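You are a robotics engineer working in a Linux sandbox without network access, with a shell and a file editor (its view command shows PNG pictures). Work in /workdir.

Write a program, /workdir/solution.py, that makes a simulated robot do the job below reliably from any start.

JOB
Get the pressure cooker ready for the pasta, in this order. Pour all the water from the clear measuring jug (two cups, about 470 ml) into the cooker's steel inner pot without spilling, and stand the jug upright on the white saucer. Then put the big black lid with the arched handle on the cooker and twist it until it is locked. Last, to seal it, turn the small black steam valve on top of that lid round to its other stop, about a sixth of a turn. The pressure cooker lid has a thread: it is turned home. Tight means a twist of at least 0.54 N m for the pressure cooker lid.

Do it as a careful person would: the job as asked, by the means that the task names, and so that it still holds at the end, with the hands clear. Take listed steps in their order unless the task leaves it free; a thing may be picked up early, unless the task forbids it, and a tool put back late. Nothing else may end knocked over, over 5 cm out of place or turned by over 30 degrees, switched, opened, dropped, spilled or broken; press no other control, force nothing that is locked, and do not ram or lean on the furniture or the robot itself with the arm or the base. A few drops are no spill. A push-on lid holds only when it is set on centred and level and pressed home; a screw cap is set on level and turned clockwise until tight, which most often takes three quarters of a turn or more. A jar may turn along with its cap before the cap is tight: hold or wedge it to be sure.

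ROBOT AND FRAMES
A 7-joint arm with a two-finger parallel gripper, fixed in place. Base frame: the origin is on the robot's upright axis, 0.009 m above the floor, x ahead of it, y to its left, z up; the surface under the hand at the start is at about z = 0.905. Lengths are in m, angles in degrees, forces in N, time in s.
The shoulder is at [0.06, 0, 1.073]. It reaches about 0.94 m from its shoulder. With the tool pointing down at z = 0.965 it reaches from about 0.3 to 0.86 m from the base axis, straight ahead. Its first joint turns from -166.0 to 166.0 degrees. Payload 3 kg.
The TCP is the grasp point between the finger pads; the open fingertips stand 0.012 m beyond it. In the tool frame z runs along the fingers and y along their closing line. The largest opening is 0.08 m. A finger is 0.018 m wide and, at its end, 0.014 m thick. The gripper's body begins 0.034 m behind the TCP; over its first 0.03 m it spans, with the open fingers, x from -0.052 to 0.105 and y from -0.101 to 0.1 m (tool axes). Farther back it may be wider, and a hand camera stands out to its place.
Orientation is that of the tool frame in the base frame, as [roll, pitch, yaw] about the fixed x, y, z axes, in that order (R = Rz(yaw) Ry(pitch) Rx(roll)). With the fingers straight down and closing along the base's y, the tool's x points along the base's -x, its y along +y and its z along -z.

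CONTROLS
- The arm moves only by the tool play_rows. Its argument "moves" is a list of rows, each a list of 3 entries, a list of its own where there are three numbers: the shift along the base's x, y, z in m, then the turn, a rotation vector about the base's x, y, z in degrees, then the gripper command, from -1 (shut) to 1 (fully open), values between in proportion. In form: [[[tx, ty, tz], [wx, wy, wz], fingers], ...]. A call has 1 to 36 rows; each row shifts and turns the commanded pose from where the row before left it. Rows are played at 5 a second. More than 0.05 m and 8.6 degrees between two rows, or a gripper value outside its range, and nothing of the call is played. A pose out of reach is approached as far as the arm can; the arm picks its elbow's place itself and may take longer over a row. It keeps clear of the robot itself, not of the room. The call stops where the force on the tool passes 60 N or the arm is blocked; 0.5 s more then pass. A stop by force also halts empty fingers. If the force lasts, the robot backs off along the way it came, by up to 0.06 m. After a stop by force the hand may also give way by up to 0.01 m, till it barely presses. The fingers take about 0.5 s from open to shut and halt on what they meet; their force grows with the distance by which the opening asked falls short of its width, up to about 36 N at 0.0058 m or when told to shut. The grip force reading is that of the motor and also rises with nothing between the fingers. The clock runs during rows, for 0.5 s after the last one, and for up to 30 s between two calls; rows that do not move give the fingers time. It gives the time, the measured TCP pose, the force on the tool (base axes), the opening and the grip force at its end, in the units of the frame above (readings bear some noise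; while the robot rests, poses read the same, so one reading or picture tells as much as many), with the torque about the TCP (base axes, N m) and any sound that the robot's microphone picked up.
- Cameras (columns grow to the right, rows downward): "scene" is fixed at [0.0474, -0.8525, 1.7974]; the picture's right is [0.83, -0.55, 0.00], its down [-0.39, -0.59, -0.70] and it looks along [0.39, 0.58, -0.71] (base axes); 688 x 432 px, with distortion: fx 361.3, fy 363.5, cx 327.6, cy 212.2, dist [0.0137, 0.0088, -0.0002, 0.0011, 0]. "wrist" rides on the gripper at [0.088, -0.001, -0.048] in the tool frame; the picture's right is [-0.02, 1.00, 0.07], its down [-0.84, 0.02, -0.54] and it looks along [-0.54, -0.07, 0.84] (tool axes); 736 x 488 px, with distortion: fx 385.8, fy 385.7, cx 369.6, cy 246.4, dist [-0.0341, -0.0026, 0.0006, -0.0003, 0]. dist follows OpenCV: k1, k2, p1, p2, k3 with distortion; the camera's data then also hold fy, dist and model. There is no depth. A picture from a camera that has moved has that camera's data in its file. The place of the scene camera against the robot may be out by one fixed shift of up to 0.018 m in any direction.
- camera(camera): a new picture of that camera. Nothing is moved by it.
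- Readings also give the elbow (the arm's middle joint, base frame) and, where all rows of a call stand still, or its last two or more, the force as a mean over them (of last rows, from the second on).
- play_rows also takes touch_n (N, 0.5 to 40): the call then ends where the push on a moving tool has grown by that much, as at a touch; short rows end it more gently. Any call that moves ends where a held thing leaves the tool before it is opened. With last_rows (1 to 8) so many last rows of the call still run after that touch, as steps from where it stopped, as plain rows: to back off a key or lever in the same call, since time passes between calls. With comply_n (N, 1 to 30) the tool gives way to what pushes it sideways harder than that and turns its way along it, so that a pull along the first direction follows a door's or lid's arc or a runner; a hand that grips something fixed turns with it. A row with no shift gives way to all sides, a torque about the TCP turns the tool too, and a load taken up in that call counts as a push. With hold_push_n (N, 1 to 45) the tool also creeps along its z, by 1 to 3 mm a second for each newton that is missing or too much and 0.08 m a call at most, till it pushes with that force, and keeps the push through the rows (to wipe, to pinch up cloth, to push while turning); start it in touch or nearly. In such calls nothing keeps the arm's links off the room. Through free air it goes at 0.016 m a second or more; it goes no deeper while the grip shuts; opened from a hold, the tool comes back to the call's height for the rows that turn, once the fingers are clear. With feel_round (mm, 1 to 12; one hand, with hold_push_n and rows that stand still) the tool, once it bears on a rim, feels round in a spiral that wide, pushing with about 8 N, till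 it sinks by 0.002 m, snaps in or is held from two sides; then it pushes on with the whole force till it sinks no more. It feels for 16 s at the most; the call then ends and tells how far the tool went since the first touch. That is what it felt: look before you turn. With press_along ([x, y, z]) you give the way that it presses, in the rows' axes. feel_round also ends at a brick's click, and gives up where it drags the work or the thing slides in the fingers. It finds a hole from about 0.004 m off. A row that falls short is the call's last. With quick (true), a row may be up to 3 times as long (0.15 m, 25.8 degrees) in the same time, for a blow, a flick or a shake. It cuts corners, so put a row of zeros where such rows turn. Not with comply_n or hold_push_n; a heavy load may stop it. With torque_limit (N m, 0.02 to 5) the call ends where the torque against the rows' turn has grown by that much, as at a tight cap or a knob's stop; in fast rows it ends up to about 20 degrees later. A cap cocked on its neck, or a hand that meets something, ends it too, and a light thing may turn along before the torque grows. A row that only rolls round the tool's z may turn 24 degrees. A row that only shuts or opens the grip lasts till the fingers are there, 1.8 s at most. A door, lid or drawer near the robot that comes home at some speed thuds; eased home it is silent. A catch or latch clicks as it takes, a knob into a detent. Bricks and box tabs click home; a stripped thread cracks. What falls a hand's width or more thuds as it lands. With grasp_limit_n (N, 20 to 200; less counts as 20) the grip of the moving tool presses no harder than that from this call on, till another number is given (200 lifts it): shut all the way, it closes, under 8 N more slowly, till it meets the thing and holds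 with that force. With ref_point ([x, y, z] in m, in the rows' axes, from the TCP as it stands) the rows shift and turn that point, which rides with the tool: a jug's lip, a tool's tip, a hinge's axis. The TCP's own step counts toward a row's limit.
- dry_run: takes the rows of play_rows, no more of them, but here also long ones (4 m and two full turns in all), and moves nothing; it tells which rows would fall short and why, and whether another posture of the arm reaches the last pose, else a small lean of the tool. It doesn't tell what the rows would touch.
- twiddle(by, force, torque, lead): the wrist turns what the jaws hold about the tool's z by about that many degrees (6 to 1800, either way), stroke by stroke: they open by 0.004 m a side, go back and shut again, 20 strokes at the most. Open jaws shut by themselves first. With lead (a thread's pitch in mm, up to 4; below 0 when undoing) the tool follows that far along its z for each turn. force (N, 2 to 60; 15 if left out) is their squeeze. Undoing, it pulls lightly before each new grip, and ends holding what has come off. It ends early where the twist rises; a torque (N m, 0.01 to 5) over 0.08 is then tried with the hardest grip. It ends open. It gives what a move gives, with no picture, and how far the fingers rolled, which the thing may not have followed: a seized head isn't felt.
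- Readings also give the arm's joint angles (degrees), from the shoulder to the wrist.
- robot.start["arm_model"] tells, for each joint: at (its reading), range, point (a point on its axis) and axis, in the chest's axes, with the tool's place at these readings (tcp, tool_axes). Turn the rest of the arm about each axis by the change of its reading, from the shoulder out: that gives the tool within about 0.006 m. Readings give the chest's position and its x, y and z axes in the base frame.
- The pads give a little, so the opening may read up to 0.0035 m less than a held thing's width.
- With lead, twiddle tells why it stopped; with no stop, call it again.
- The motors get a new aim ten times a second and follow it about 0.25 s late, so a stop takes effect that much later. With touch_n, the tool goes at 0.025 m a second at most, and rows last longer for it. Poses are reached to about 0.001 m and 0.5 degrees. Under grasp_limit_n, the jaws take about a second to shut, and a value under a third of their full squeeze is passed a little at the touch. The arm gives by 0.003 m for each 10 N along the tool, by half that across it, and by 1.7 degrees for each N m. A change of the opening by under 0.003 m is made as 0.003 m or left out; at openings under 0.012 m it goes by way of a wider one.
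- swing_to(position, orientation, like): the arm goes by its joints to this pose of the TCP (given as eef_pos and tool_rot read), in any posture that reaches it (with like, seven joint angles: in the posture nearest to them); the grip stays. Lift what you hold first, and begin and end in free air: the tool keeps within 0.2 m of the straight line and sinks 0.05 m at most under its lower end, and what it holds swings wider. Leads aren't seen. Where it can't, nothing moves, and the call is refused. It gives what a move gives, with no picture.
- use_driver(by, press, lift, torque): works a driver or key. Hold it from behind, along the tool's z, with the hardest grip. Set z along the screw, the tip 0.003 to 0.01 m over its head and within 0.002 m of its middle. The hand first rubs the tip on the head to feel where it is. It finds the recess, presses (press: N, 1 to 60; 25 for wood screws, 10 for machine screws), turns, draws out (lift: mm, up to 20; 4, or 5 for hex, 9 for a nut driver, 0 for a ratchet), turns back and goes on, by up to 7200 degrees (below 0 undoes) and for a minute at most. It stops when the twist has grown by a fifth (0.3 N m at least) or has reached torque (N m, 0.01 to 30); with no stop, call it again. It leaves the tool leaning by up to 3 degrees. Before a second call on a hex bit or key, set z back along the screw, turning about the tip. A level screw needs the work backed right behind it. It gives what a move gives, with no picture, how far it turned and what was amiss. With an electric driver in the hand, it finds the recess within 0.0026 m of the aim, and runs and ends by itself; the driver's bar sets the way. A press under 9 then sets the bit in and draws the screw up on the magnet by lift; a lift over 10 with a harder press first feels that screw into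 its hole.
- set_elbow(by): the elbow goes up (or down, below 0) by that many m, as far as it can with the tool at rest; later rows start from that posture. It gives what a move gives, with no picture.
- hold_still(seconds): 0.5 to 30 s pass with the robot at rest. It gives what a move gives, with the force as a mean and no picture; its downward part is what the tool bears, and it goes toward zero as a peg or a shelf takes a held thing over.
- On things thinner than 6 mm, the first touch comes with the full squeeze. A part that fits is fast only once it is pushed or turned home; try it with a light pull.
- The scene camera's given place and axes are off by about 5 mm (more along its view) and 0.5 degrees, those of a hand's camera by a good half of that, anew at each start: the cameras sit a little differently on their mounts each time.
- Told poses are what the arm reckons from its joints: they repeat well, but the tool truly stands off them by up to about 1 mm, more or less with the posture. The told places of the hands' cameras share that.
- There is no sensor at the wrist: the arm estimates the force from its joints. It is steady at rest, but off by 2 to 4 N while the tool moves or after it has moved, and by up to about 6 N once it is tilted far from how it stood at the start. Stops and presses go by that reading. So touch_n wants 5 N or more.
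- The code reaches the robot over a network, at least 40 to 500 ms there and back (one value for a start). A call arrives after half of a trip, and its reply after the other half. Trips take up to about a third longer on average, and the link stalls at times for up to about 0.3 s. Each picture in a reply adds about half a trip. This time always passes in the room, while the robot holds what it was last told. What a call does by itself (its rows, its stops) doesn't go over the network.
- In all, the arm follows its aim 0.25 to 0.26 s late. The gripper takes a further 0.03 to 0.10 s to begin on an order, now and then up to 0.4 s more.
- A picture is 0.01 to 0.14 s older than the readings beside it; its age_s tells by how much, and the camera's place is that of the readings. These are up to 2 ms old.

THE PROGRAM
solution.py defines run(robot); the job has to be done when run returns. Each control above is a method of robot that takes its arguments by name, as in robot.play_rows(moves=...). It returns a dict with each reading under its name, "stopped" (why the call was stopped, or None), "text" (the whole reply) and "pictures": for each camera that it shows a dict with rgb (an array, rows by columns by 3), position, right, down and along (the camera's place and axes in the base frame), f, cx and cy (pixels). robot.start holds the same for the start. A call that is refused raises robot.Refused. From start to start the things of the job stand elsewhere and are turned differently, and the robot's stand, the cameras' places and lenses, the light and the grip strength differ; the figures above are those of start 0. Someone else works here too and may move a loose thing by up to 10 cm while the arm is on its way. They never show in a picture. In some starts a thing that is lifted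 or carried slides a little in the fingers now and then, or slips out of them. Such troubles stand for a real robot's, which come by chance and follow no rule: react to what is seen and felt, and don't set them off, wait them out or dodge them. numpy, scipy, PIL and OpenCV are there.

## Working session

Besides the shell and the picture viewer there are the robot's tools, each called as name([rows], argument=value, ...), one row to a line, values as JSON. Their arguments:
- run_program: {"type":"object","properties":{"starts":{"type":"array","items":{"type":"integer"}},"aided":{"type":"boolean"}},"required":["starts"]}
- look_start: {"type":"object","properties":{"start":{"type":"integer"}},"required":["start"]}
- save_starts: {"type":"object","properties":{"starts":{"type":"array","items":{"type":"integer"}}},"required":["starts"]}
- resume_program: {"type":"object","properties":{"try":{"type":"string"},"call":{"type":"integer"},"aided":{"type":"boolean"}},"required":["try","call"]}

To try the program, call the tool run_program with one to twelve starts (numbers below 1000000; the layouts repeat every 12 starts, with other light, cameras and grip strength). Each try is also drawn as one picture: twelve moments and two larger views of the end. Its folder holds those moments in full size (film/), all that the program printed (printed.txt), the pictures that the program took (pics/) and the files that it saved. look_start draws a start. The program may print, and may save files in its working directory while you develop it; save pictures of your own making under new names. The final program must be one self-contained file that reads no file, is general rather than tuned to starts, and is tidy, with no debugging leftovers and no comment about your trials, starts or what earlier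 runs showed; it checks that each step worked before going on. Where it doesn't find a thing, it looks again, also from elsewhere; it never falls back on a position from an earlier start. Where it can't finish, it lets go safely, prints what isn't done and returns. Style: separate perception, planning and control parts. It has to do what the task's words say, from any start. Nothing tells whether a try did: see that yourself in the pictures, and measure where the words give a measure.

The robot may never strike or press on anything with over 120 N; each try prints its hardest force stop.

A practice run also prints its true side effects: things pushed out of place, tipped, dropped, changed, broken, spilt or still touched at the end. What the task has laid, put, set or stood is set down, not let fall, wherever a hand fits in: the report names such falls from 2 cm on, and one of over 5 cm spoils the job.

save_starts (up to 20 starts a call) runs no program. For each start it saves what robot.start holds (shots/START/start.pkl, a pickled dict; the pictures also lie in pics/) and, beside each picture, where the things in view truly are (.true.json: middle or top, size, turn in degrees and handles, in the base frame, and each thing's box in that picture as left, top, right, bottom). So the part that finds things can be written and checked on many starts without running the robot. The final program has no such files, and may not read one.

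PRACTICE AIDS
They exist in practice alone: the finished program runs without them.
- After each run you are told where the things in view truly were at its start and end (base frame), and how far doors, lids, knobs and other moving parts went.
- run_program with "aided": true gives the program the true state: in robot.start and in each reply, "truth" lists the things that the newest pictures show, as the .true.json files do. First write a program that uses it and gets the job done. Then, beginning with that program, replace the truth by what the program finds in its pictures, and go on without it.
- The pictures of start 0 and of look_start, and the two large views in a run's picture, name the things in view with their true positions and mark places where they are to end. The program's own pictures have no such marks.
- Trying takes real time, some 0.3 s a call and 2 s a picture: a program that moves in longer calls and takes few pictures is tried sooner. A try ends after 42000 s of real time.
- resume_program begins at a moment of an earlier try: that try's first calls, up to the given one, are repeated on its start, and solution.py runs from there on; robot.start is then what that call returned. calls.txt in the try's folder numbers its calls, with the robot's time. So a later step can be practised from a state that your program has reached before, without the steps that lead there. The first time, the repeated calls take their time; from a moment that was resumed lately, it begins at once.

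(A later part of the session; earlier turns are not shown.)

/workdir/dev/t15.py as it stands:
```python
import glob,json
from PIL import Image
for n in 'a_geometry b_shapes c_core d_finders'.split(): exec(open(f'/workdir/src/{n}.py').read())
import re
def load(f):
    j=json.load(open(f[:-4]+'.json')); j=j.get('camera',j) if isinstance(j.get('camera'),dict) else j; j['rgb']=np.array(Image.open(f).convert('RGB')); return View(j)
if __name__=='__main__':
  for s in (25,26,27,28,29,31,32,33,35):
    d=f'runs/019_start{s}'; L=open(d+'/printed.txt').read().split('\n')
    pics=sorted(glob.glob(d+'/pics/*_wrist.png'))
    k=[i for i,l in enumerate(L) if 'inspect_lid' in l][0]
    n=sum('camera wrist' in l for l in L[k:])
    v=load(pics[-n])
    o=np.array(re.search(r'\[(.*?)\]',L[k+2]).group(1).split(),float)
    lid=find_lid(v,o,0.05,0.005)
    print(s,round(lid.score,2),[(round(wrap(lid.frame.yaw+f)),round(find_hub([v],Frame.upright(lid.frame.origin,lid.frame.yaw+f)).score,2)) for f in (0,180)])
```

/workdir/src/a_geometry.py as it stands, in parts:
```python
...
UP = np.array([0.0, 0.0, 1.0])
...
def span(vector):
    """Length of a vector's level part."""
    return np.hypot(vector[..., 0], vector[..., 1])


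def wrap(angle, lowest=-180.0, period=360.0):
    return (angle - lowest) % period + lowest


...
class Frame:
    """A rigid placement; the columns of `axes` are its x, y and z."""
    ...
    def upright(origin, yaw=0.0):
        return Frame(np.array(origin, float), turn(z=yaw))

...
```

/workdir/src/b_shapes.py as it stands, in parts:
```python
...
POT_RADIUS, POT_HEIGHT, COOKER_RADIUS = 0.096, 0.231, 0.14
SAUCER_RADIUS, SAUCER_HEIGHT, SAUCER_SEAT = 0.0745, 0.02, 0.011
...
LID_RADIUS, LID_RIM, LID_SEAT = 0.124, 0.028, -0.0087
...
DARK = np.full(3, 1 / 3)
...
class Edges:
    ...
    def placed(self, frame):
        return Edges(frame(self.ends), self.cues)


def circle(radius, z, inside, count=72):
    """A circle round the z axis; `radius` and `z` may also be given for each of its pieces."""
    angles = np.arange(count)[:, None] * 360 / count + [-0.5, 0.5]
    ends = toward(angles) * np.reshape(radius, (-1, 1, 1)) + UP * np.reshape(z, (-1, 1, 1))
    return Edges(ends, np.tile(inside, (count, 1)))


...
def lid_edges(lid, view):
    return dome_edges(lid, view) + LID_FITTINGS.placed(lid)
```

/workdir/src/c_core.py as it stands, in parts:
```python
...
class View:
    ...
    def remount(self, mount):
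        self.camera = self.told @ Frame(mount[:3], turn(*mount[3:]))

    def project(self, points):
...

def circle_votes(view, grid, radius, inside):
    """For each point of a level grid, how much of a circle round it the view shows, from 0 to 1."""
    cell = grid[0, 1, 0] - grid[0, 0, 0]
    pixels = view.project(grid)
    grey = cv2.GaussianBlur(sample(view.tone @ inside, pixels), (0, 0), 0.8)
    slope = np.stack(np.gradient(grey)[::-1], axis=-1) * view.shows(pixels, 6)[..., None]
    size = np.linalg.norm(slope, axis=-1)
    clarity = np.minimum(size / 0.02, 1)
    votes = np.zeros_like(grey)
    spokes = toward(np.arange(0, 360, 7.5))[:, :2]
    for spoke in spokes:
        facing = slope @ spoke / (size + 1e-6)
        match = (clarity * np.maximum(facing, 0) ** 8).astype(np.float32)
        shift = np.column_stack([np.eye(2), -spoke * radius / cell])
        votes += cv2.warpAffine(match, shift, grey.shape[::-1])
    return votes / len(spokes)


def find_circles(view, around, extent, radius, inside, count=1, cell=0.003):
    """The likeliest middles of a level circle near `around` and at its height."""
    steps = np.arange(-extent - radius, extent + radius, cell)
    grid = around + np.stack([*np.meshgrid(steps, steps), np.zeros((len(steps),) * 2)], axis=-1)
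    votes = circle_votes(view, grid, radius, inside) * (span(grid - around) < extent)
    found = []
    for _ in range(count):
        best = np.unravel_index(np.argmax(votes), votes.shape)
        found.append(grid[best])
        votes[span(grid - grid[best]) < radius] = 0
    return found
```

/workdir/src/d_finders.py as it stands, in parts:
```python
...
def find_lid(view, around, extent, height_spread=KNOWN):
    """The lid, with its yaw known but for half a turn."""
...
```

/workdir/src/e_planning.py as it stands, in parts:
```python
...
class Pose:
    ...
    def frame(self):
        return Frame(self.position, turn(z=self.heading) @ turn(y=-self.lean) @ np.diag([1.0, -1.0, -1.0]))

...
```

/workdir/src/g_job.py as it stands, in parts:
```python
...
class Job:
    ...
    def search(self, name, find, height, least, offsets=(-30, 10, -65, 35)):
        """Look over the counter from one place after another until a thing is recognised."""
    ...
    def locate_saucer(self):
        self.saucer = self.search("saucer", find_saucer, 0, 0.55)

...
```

run_program(starts=[34,36])

```text
start 34: the program ran to its end; ended at 441 s after 201 calls; force stops 0; side effects: none; picture: runs/023_start34/film.png
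truly, at the start (base frame, m): measuring jug middle [0.202, -0.344, 0.997], turned 67.0 degrees; inner pot middle [0.519, -0.2, 1.079], turned -87.0 degrees; saucer middle [0.065, -0.489, 0.934], turned -132.0 degrees; pressure cooker middle [0.516, -0.2, 1.039], turned -87.0 degrees; steam valve middle [0.635, -0.62, 0.994], turned to 0.0 degrees (shut 0.0, open 60.0); minus key middle [0.399, -0.166, 1.089], slid to -0.0 (shut 0.0, open 0.002); plus key middle [0.403, -0.245, 1.089], slid to -0.0 (shut 0.0, open 0.002); pressure key middle [0.398, -0.172, 1.054], slid to -0.0 (shut 0.0, open 0.002); saute key middle [0.395, -0.206, 1.054], slid to -0.0 (shut 0.0, open 0.002); warm key middle [0.401, -0.239, 1.054], slid to -0.0 (shut 0.0, open 0.002); stop key middle [0.395, -0.186, 1.028], slid to -0.0 (shut 0.0, open 0.002); start key middle [0.397, -0.225, 1.028], slid to -0.0 (shut 0.0, open 0.002)
truly, at the end (base frame, m): measuring jug middle [0.072, -0.47, 1.008], turned 71.0 degrees; saucer middle [0.065, -0.49, 0.934], turned -133.0 degrees; pressure cooker middle [0.516, -0.2, 1.039], turned -87.0 degrees; steam valve middle [0.452, -0.226, 1.216], turned to 60.0 degrees (shut 0.0, open 60.0); pressure cooker lid middle [0.52, -0.2, 1.199], turned 165.0 degrees; minus key middle [0.4, -0.166, 1.089], slid to -0.0 (shut 0.0, open 0.002); plus key middle [0.403, -0.245, 1.089], slid to -0.0 (shut 0.0, open 0.002); pressure key middle [0.398, -0.172, 1.054], slid to -0.0 (shut 0.0, open 0.002); saute key middle [0.395, -0.205, 1.054], slid to -0.0 (shut 0.0, open 0.002); warm key middle [0.401, -0.239, 1.054], slid to -0.0 (shut 0.0, open 0.002); stop key middle [0.396, -0.186, 1.028], slid to -0.0 (shut 0.0, open 0.002); start key middle [0.397,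 -0.225, 1.028], slid to -0.0 (shut 0.0, open 0.002)
truly, parts that move: steam valve turns from 0 (shut) to 60 (open) degrees: 0 at the start, 0 to 60 on the way, 60 at the end; minus key slides from 0 (shut) to 2 (open) mm: -0 at the start, -0 to -0 on the way, -0 at the end; plus key slides from 0 (shut) to 2 (open) mm: -0 at the start, -0 to -0 on the way, -0 at the end; pressure key slides from 0 (shut) to 2 (open) mm: -0 at the start, -0 to -0 on the way, -0 at the end; saute key slides from 0 (shut) to 2 (open) mm: -0 at the start, -0 to -0 on the way, -0 at the end; warm key slides from 0 (shut) to 2 (open) mm: -0 at the start, -0 to -0 on the way, -0 at the end; stop key slides from 0 (shut) to 2 (open) mm: -0 at the start, -0 to -0 on the way, -0 at the end; start key slides from 0 (shut) to 2 (open) mm: -0 at the start, -0 to -0 on the way, -0 at the end

start 36: the program ran to its end; ended at 378 s after 172 calls; force stops 0; side effects: none; picture: runs/023_start36/film.png
truly, at the start (base frame, m): measuring jug middle [0.216, -0.258, 0.977], turned 92.0 degrees; inner pot middle [0.59, -0.153, 1.06], turned -83.0 degrees; saucer middle [0.157, -0.474, 0.915], turned -128.0 degrees; pressure cooker middle [0.586, -0.153, 1.02], turned -83.0 degrees; steam valve middle [0.736, -0.563, 0.975], turned to 0.0 degrees (shut 0.0, open 60.0); open pasta box front flap middle [0.295, -0.567, 1.112], turned to 125.0 degrees (shut 0.0, open 185.0); open pasta box back flap middle [0.276, -0.633, 1.112], turned to 115.0 degrees (shut 0.0, open 185.0)
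truly, at the end (base frame, m): measuring jug middle [0.16, -0.454, 0.988], turned 82.0 degrees; inner pot middle [0.588, -0.153, 1.06], turned -84.0 degrees; saucer middle [0.157, -0.474, 0.915], turned -128.0 degrees; pressure cooker middle [0.585, -0.152, 1.02], turned -84.0 degrees; steam valve middle [0.736, -0.564, 0.975], turned to 0.0 degrees (shut 0.0, open 60.0); plus key middle [0.475, -0.203, 1.07], slid to -0.0 (shut 0.0, open 0.002); red measuring cup middle [0.503, -0.476, 0.935], turned 170.0 degrees; warm key middle [0.473, -0.197, 1.035], slid to -0.0 (shut 0.0, open 0.002); pressure cooker lid middle [0.765, -0.502, 0.959], turned -152.0 degrees; saute key middle [0.465, -0.165, 1.035], slid to -0.0 (shut 0.0, open 0.002); start key middle [0.468, -0.184, 1.009], slid to -0.0 (shut 0.0, open 0.002); minus key middle [0.467, -0.125, 1.07], slid to -0.0 (shut 0.0, open 0.002); pressure key middle [0.466, -0.131, 1.035], slid to -0.0 (shut 0.0, open 0.002); stop key middle [0.464, -0.145, 1.009], slid to -0.0 (shut 0.0, open 0.002); open pasta box front flap middle [0.295, -0.567, 1.112], turned to 125.0 degrees (shut 0.0, open 185.0); water bottle cap middle [0.463, -0.734, 1.105], turned -133.0 degrees
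truly, parts that move: steam valve turns from 0 (shut) to 60 (open) degrees: 0 at the start, 0 to 0 on the way, 0 at the end; open pasta box front flap turns from 0 (shut) to 185 (open) degrees: 125 at the start, 125 to 125 on the way, 125 at the end; open pasta box back flap turns from 0 (shut) to 185 (open) degrees: 115 at the start, 115 to 115 on the way, 115 at the end; minus key slides from 0 (shut) to 2 (open) mm: -0 at the start, -0 to -0 on the way, -0 at the end; plus key slides from 0 (shut) to 2 (open) mm: -0 at the start, -0 to -0 on the way, -0 at the end; pressure key slides from 0 (shut) to 2 (open) mm: -0 at the start, -0 to -0 on the way, -0 at the end; saute key slides from 0 (shut) to 2 (open) mm: -0 at the start, -0 to -0 on the way, -0 at the end; warm key slides from 0 (shut) to 2 (open) mm: -0 at the start, -0 to -0 on the way, -0 at the end
```

```bash
cd /workdir && dev/summ 023; grep -h track runs/023_start34/printed.txt | tr -s ' ' | cut -c12- | tr '\n' ';'; echo; grep -h track runs/023_start36/printed.txt | tr -s ' ' | cut -c12- | tr '\n' ';'
```

```text
023_start34 grip 30.5 pot.92 pot1 cal.99 | sauc1 | jug.64 jug.57 ojug.70 fjug.56 fjug.59 pot.81 pot.78 pot.85 
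  !!Setback: injected.
 jug.73 jug.71 ojug.75 fjug.47 fjug.62 pot.75 pot.76 pot.88 sup0.95 [11.9 -0.7 -0.2 -0.6] 0.91 | sauc.99 
  !!Setback: injected.
 sauc1 jug.69 jug.56 ojug.52 fjug.48 fjug.43 sauc.99 sauc1 sauc1 jug.90 | lid.48 lid.68 pot1 lid.66 flid.67 flid.45 <FEEL> 
  !!Setback: the lid doesn't go into its seat; the cooker may have been moved.
 lid.49 lid.65 pot.99 lid.66 flid.68 flid.41 lid.81 lid.81 | <tq> | flid.62 valve.81@-1 flid.62 valve.53@51 <196:click> flid.67 valve.67@61 | |
023_start36 grip 42.8 pot.99 pot1 cal.97 | sauc1 | jug.76 jug.82 ojug.80 fjug.77 fjug.71 pot.64 pot.81 pot1 
  !!Setback: injected.
 jug.81 jug.77 ojug.84 fjug.83 fjug.77 pot.75 pot.82 pot1 sup1.0 [ 1. -0.2 0.8 0.1] 0.94 | sauc.96 
  !!Setback: injected.
 sauc1 jug.80 jug.83 ojug.76 fjug.73 fjug.52 sauc.97 sauc1 sauc1 jug.83 | lid.42 lid.75 pot1 lid.71 flid.69 flid.50 <FEEL> 
  !!Setback: the lid doesn't go into its seat; the cooker may have been moved.
 
  !!Setback: a pose was out of reach.
 
  !!Setback: a pose was out of reach.
 lid.43 lid.70 pot1 lid.19 flid.16 
  !!Setback: the views of the lid don't agree.
 lid.45 lid.71 pot1 lid.23 flid.18 
  !!Setback: the views of the lid don't agree.
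 
  !!Gave up: the views of the lid don't agree. Not done: put the lid on; twist the lid tight; turn the steam valve; take the hand away.

 [ 9.5 -0.4 -0.4 -1.2] 0.88; [10.3 0.2 -0.4 0.1] 0.83; [23.5 -0.3 -0.4 -1.9] 0.87; [24.1 -0.4 -0.3 -1.7] 0.92; [11.8 -0.6 -0.1 -0.5] 0.87; [12.1 -0.4 -0.4 -0.7] 0.83; [11.9 -0.6 -0.4 -0.7] 0.88; [11.9 -0.7 -0.2 -0.6] 0.91; [11.9 -0.5 -0.3 -0.4] 0.92; [12.1 -0.7 -0.2 -0.3] 0.83; [12.2 -0.7 -0.2 -0.4] 0.83; [12.2 -0.5 -0.2 -0.7] 0.96; [ 0.2 0. 0. -0.3] 0.9; [ 0.3 0.1 0.1 -0.3] 0.81; [ 0.3 -0.1 0.2 -0.1] 0.99;
 [ 0.5 -0.4 0.3 0.3] 0.89; [ 0.6 -0.5 -0.1 0. ] 0.82; [ 0.8 -0.7 0.6 0.2] 0.87; [ 0.9 -0.6 0.6 0.3] 0.85; [ 0.7 -0.2 -0. 0. ] 0.88; [ 0.9 0.1 -0.2 -0.1] 0.85; [ 1. -0.2 0.4 0.1] 0.9; [ 1. -0.2 0.8 0.1] 0.94; [ 0.8 -0.2 0.8 -0.1] 0.87; [ 1. -0.3 0.4 -0.2] 0.82; [ 1.1 -0.3 0.4 -0.2] 0.82; [ 1.2 -0.3 0.5 0. ] 0.95; [-0. 0.1 0. 0.5] 0.96; [-0.2 -0.3 0.5 1. ] 0.86; [ 0.2 -0. -0.2 0.8] 1.0;
```

```bash
cd /workdir && grep -v camera runs/023_start36/printed.txt | sed -n '/lower_lid/,$p' | head -42 | cut -c1-250
```

```text
133 278.3 lower_lid [ 0.5985 -0.1571  1.2718] F [0.6, -1.8, -6.3] M [0.5, 0.14, -0.01] 0.0319 42.9 [-42 -10  28 104 -12  70  50] 
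134 283.2 lower_lid [ 0.5989 -0.157   1.2419] F [0.8, -2.5, -3.6] M [0.44, 0.29, -0.03] 0.0319 43.1 [-41 -10  27 108 -12  66  51] {'stopped in row 21': 'the force on the tool changed by as much as was asked; the c'}
135 300.4 lower_lid [ 0.5984 -0.1504  1.237 ] F [0.8, -0.2, 0.6] M [-0.01, -0.12, -0.08] 0.0319 42.7 [-40  -9  28 108 -15  69  57] {'the tool went sinc': '[-0.0004, 0.0067, -0.0048]'}
Setback: the lid doesn't go into its seat; the cooker may have been moved.
136 304.6 put_lid_back [ 0.6637 -0.4191  1.2696] F [-0.4, -0.5, -6.4] M [0.41, -0.03, -0.01] 0.0319 43.7 [-44  27  17  59 -19  78  34] 
137 305.6 put_lid_back [ 0.6636 -0.419   1.2698] F [-0.2, -0.4, -6.4] M [0.43, 0.0, 0.0] 0.0319 42.5 [-44  26  17  59 -19  78  34] {'out of reach, appr': 'row 1'}
138 312.6 put_lid_back [ 0.706  -0.4457  1.1316] F [0.3, -0.7, -5.7] M [0.37, -0.02, -0.04] 0.0319 43.1 [-44  35  18  67 -23  63  38] 
139 319.6 put_lid_back [ 0.755  -0.4791  1.0117] F [-1.9, 3.4, -3.3] M [-0.27, -0.17, -0.12] 0.0319 42.8 [-40  54  13  52 -25  57  39] 
Setback: a pose was out of reach.
140 323.8 put_lid_back [ 0.6623 -0.4197  1.2637] F [0.1, -0.3, -7.8] M [0.27, 0.02, -0.14] 0.0319 43.3 [-44  26  18  60 -19  78  34] 
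Setback: a pose was out of reach.
141 325.3 put_lid_back [ 0.6639 -0.4184  1.2734] F [-0.4, -1.0, -8.0] M [0.29, -0.05, -0.03] 0.0319 42.7 [-43  26  17  59 -20  78  34] 
142 326.2 put_lid_back [ 0.6643 -0.4187  1.2729] F [-0.5, -0.3, -7.8] M [0.29, -0.06, -0.11] 0.0319 43.4 [-43  27  17  59 -20  78  34] {'out of reach, appr': 'row 1'}
143 333.4 put_lid_back [ 0.7034 -0.4455  1.1342] F [-1.8, -2.1, -7.9] M [0.46, -0.12, 0.01] 0.0319 43.3 [-45  34  18  68 -23  62  38] 
144 340.4 put_lid_back [ 0.7545 -0.4818  1.01  ] F [-1.0, 1.1, -2.9] M [-0.09, -0.11, -0.05] 0.0319 42.7 [-40  54  14  52 -25  58  39] 
145 341.6 free_hand [ 0.7542 -0.4822  1.0058] F [1.0, -1.0, 1.4] M [0.37, -0.03, 0.01] 0.06 0.1 [-40  55  14  50 -25  59  38] 
146 344.0 free_hand [ 0.6347 -0.3992  1.1931] F [-1.2, -1.1, -1.7] M [0.07, -0.29, 0.06] 0.06 0.0 [-49  15  20  87 -18  61  37] 
147 344.9 attempt [ 0.6347 -0.3992  1.1934] F [-0.9, -0.6, -1.6] M [0.04, -0.25, 0.01] 0.06 0.0 [-49  15  20  87 -18  62  37] {'out of reach, appr': 'row 1'}
148 348.2 travel [ 0.2764 -0.2836  1.3862] F [-1.6, -0.6, 0.2] M [0.12, -0.16, 0.01] 0.0802 0.1 [-61 -19   6  89   2 121  -1] 
   find_lid [ 0.7634 -0.4998  0.9046] yaw -234.2 score 0.43
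   find_lid [ 0.7697 -0.517   0.9047] yaw 27.0 score 0.70
151 352.1 travel [ 0.5976 -0.1724  1.3078] F [-0.8, -1.4, 1.7] M [0.3, -0.1, -0.14] 0.0802 0.1 [-34  23  25  51  -8 123   5] 
   find_pot [ 0.5878 -0.1527  1.1359] yaw 0.0 score 1.00
153 353.2 take_lid [ 0.5974 -0.1726  1.3079] F [-0.7, -1.5, 1.5] M [0.31, -0.1, -0.13] 0.0802 0.0 [-34  23  25  51  -8 123   5] {'out of reach, appr': 'row 1'}
154 355.8 measure_lid [ 0.5497 -0.4419  1.2051] F [-2.1, 1.8, 1.8] M [-0.08, -0.3, -0.16] 0.0802 0.2 [-59  17  20  78  -4  81 -28] 
156 358.0 measure_lid [ 0.6174 -0.4068  1.1745] F [-0.6, -0.7, 1.0] M [0.12, -0.05, -0.07] 0.0802 0.0 [-50  22  18  75  -9  78  19] 
   find_lid [ 0.7762 -0.4795  0.9047] yaw 1.4 score 0.19
   fit_lid [ 0.7764 -0.4805  0.9047] yaw -3.3 score 0.16
Setback: the views of the lid don't agree.
158 359.7 free_hand [ 0.6174 -0.4068  1.1746] F [-0.6, -0.6, 1.0] M [0.11, -0.04, -0.09] 0.0802 0.0 [-50  22  18  75  -9  78  19] 
159 361.1 free_hand [ 0.6174 -0.4065  1.2339] F [-0.1, 0.6, 1.9] M [0.04, -0.07, -0.05] 0.0802 0.0 [-48  25  18  62  -9  88  19] 
160 362.0 attempt [ 0.6174 -0.4066  1.2341] F [-0.1, 0.6, 1.9] M [0.03, -0.06, -0.08] 0.0802 0.0 [-48  25  18  62  -9  88  19] {'out of reach, appr': 'row 1'}
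161 365.2 travel [ 0.2765 -0.2841  1.3857] F [-0.6, -1.5, 1.6] M [0.18, -0.08, -0.1] 0.0802 0.0 [-62 -18   7  88   2 122  -1] 
   find_lid [ 0.7649 -0.5006  0.9047] yaw 27.9 score 0.45
   find_lid [ 0.7699 -0.517   0.9047] yaw 26.9 score 0.71
164 369.1 travel [ 0.576  -0.1478  1.3084] F [-1.6, -1.5, 0.0] M [0.18, -0.07, -0.01] 0.0802 0.0 [-37  14  27  63  -6 119   4] 
   find_pot [ 0.5879 -0.1526  1.1357] yaw 0.0 score 1.00
166 370.2 take_lid [ 0.5757 -0.1479  1.3084] F [-1.8, -1.4, 0.1] M [0.18, -0.08, -0.01] 0.0802 0.1 [-37  14  27  63  -6 119   4] {'out of reach, appr': 'row 1'}
167 372.8 measure_lid [ 0.5499 -0.4422  1.2051] F [-1.7, 0.1, 0.6] M [-0.01, -0.15, -0.1] 0.0802 0.2 [-59  17  19  78  -3  81 -28] 
169 375.0 measure_lid [ 0.6183 -0.4065  1.1739] F [-1.4, -0.8, 1.7] M [0.31, -0.09, -0.02] 0.0802 0.1 [-50  23  19  75  -9  79  19] 
   find_lid [ 0.7756 -0.4813  0.9047] yaw -204.0 score 0.23
   fit_lid [ 0.7751 -0.4863  0.9047] yaw -205.9 score 0.18
```

View /workdir/runs/023_start36/film.png

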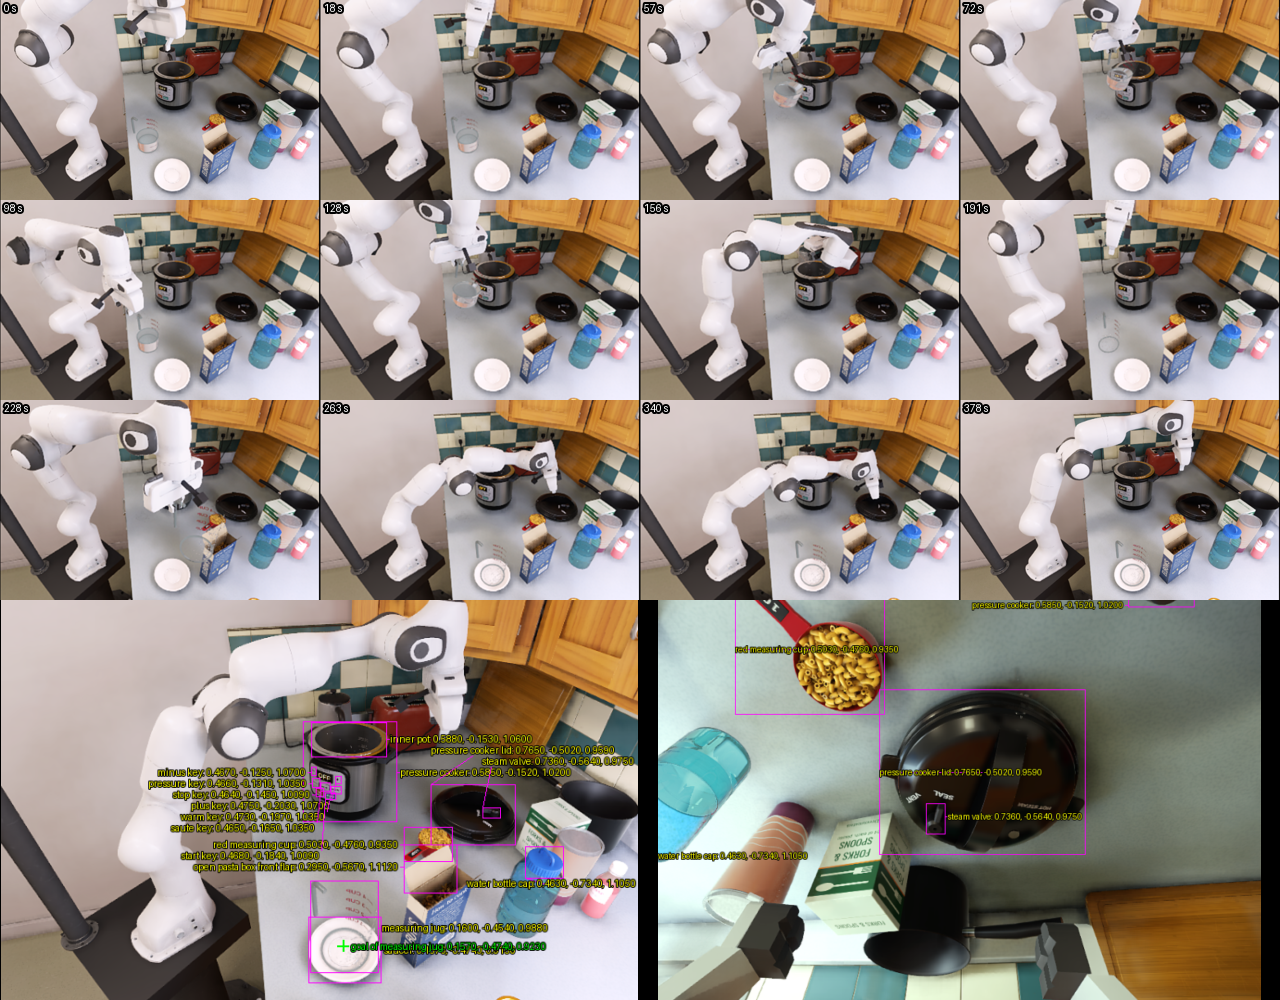

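```bash
cd /workdir && cat > dev/t17.py <<'EOF'
__name__='x'; exec(open('/workdir/dev/t15.py').read())
np.set_printoptions(precision=3,suppress=True,linewidth=200)
def pics_of(d):
    """(label of the previous move, file, following lines) for each camera call"""
    L=open(d+'/printed.txt').read().split('\n'); out=[]
    files={c:sorted(glob.glob(d+f'/pics/*_{c}.png')) for c in ('wrist','scene')}
    for c in files:
        idx=[i for i,l in enumerate(L) if l.endswith('camera '+c)]
        for i,f in zip(idx,files[c][len(files[c])-len(idx):]):
            j=i-1
            while not re.match(r'\d+ [\d.]+ ',L[j]): j-=1
            out.append((i,L[j].split()[2],c,f,L[i+1:i+8]))
    return sorted(out)
def mount_of(d): return np.array(re.search(r'; \[(.*?)\]',[l for l in open(d+'/printed.txt') if 'calibrate' in l][0]).group(1).split(),float)
def vec(l): return np.array(re.search(r'\[(.*?)\]',l).group(1).split(),float)
def lidset():
    for d in sorted(glob.glob('runs/017_*')+glob.glob('runs/019_*')+glob.glob('runs/02[13]_*')+glob.glob('runs/02[4-9]_*')):
        t=[l for l in open(d+'/printed.txt') if 'orient_lid' in l]
        if not t or 'calibrate' not in open(d+'/printed.txt').read(): continue
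        true=Frame.upright(vec(t[0]),float(t[0].split('yaw')[1]))
        for _,lab,c,f,nx in [p for p in pics_of(d) if p[1]=='measure_lid' and p[2]=='wrist'][-4:]:
            v=load(f); v.remount(mount_of(d)); yield d,f,v,true
EOF
cat > dev/t18.py <<'EOF'
exec(open('/workdir/dev/t17.py').read())
for d,f,v,true in lidset():
    around=true.origin+[0.005,-0.015,0]
    cs=find_circles(v, around + UP * LID_RIM, 0.15, LID_RADIUS, DARK, count=2, cell=0.005)
    s=find_lid(v,around,0.15)
    print(d[5:],f[-14:-10],'vote off',[round(float(span(c-true.origin))*1000) for c in cs],'fit off',round(float(span(s.frame.origin-true.origin))*1000,1),round(wrap(s.frame.yaw-true.yaw,-90,180),1),round(s.score,2))
EOF
python3 dev/t18.py
```

```text
017_start24 /127 vote off [9, 133] fit off 0.2 -0.0 0.74
017_start24 /129 vote off [9, 123] fit off 0.2 0.1 0.73
017_start24 /145 vote off [4, 130] fit off 0.3 -0.0 0.78
017_start24 /147 vote off [4, 123] fit off 0.1 0.1 0.71
017_start30 /079 vote off [9, 126] fit off 0.3 -0.0 0.72
017_start30 /081 vote off [6, 137] fit off 0.1 -0.0 0.67
019_start25 /080 vote off [6, 146] fit off 0.1 0.0 0.78
019_start25 /082 vote off [6, 145] fit off 0.1 0.1 0.67
019_start26 /082 vote off [6, 121] fit off 0.2 -0.1 0.74
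019_start26 /084 vote off [1, 131] fit off 0.2 -0.0 0.7
019_start27 /079 vote off [6, 163] fit off 0.5 -0.1 0.78
019_start27 /081 vote off [4, 160] fit off 0.5 -0.1 0.71
019_start28 /083 vote off [10, 121] fit off 0.3 0.1 0.67
019_start28 /085 vote off [4, 148] fit off 0.3 0.0 0.68
019_start29 /082 vote off [6, 123] fit off 0.6 -0.0 0.78
019_start29 /084 vote off [4, 140] fit off 0.4 -0.0 0.7
019_start31 /083 vote off [6, 121] fit off 0.4 -0.1 0.73
019_start31 /085 vote off [4, 138] fit off 0.1 -0.1 0.66
019_start32 /080 vote off [4, 122] fit off 0.1 0.0 0.72
019_start32 /082 vote off [1, 159] fit off 0.2 0.1 0.71
019_start33 /082 vote off [4, 137] fit off 0.5 -0.0 0.76
019_start33 /084 vote off [6, 159] fit off 0.4 -0.1 0.7
019_start35 /083 vote off [9, 153] fit off 0.2 -0.1 0.72
019_start35 /085 vote off [14, 136] fit off 0.2 0.0 0.69
021_start34 /183 vote off [4, 136] fit off 0.3 -0.0 0.72
021_start34 /185 vote off [6, 127] fit off 0.3 0.1 0.67
023_start34 /148 vote off [4, 136] fit off 0.5 -0.0 0.7
023_start34 /150 vote off [6, 125] fit off 0.3 0.0 0.65
023_start34 /180 vote off [4, 130] fit off 2.0 0.3 0.7
023_start34 /182 vote off [1, 127] fit off 1.5 0.4 0.67
023_start36 /183 vote off [9, 118] fit off 1.1 0.2 0.71
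023_start36 /185 vote off [38, 125] fit off 32.7 -31.1 0.22
023_start36 /196 vote off [9, 118] fit off 0.6 0.2 0.69
023_start36 /198 vote off [38, 134] fit off 23.6 -51.7 0.23
```

```bash
cd /workdir && cat > dev/t19.py <<'EOF'
exec(open('/workdir/dev/t17.py').read())
d='runs/023_start36'; f=d+'/pics/185_wrist.png'; v=load(f); v.remount(mount_of(d))
true=Frame.upright([0.7653,-0.5025,0.9047],27.6)
cs=find_circles(v, true.origin + UP * LID_RIM, 0.15, LID_RADIUS, DARK, count=2, cell=0.005)
im=(255*(cv2.imread(f)/255)**0.55).astype(np.uint8)
for p in v.project(lid_edges(true,v).middles): cv2.circle(im,(int(p[0]),int(p[1])),1,(0,255,0),-1)
for p in v.project(circle(LID_RADIUS,0,DARK).placed(Frame.upright(cs[0])).middles): cv2.circle(im,(int(p[0]),int(p[1])),1,(0,0,255),-1)
cv2.imwrite('pics/s.png',cv2.resize(im[40:360,220:580],None,fx=2,fy=2))
EOF
python3 dev/t19.py
```

```text
(no output)
```

View /workdir/pics/s.png

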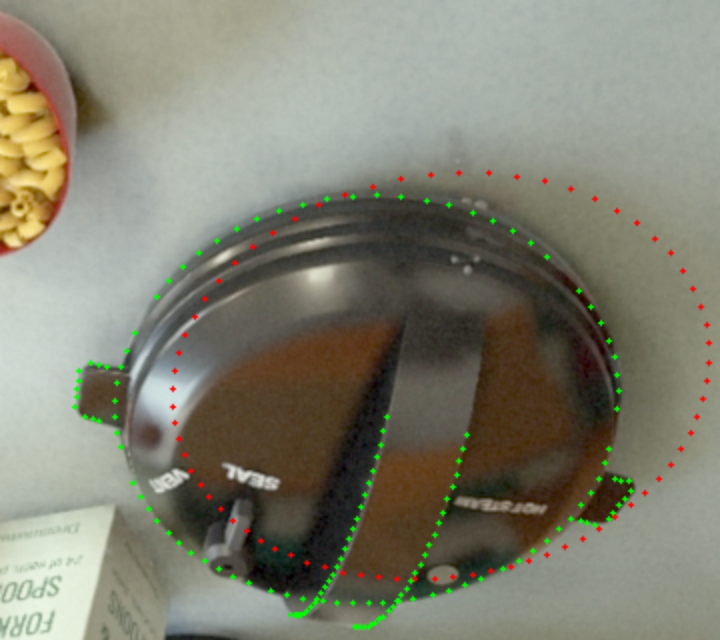

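```bash
cd /workdir && python3 - <<'EOF'
def rep(s,a,b):
    assert a in s, a
    return s.replace(a,b)
p='src/c_core.py'; s=open(p).read()
s=rep(s,'def circle_votes(view, grid, radius, inside):','def circle_votes(view, grid, radius, inside, sharpness):')
s=rep(s,'size / 0.02, 1)','size / sharpness, 1)')
s=rep(s,'count=1, cell=0.003):\n    """The likeliest middles of a level circle near `around` and at its height."""','count=1, cell=0.003, sharpness=0.02):\n    """The likeliest middles of a level circle near `around` and at its height.\n\n    An edge counts fully from a contrast of `sharpness` per cell on.\n    """')
s=rep(s,'circle_votes(view, grid, radius, inside) *','circle_votes(view, grid, radius, inside, sharpness) *')
open(p,'w').write(s)
EOF
cat > dev/t20.py <<'EOF'
exec(open('/workdir/dev/t17.py').read())
import collections
R=collections.defaultdict(list)
SH=(0.02,0.04,0.08,0.14)
for d in sorted(glob.glob('runs/017_*')+glob.glob('runs/019_*')+glob.glob('runs/023_*')):
    L=open(d+'/printed.txt').read().split('\n')
    t=[l for l in L if 'orient_lid' in l]
    if not t: continue
    lid=vec(t[0]); rim=vec([l for l in L if 'calibrate' in l][0]); sau=vec([l for l in L if 'find_saucer' in l][-1]); m=mount_of(d)
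    for i,lab,c,f,nx in pics_of(d):
        if i>200 and '017' in d: break
        nx=[x for x in nx[:2] if not x.startswith('   track')][0]
        if lab=='measure_lid' and c=='wrist': k,true,a=('lid measure',lid+UP*LID_RIM,(0.15,LID_RADIUS,DARK,2,0.005))
        elif 'find_lid' in nx and vec(nx)[2]>1.05: k,true,a=('lid on',rim+UP*(LID_SEAT+LID_RIM),(0.05,LID_RADIUS,DARK,1,0.005))
        elif 'find_lid' in nx: k,true,a=('lid search '+c,lid+UP*LID_RIM,(0.45,LID_RADIUS,DARK,2,0.005))
        elif 'find_pot' in nx and lab not in('lower_lid','measure_lid','take_lid'): k,true,a=('pot '+c+(' pour' if lab!='travel' else ''),rim,(0.15,POT_RADIUS,DARK,1,0.003))
        elif 'find_saucer' in nx: k,true,a=('saucer '+lab,sau+UP*SAUCER_HEIGHT,(0.15,SAUCER_RADIUS,-DARK,3,0.003))
        else: continue
        v=load(f)
        if c=='wrist': v.remount(m)
        R[k].append([min(span(x-true) for x in find_circles(v,true+[0.011,-0.012,0],*a,sh))*1000 for sh in SH])
for k,x in R.items():
    x=np.array(x); print(f'{k:28}',len(x),'median',np.median(x,0).round(),'max',x.max(0).round(),'n>25' if 'scene' in k else 'n>15',(x>(25 if 'scene' in k else 15)).sum(0))
EOF
python3 dev/t20.py
```

```text
pot wrist                    46 median [1. 1. 1. 1.] max [8. 8. 5. 4.] n>15 [0 0 0 0]
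saucer travel                28 median [1. 1. 1. 1.] max [4. 4. 4. 4.] n>15 [0 0 0 0]
pot wrist pour               15 median [2. 2. 2. 2.] max [4. 4. 5. 4.] n>15 [0 0 0 0]
pot scene pour               30 median [13. 13. 13. 13.] max [30. 30. 30. 30.] n>25 [2 2 2 2]
saucer hover_over_saucer     28 median [1. 1. 1. 1.] max [4. 4. 4. 3.] n>15 [0 0 0 0]
lid search wrist             20 median [22. 23. 23. 21.] max [52. 52. 24. 24.] n>15 [19 19 19 19]
lid search scene             18 median [27. 27. 26. 25.] max [38. 38. 38. 38.] n>25 [11 11 10 10]
lid measure                  40 median [8. 8. 7. 5.] max [16. 16. 16. 16.] n>15 [2 1 1 1]
lid on                       12 median [2. 2. 2. 2.] max [6. 6. 6. 2.] n>15 [0 0 0 0]
```

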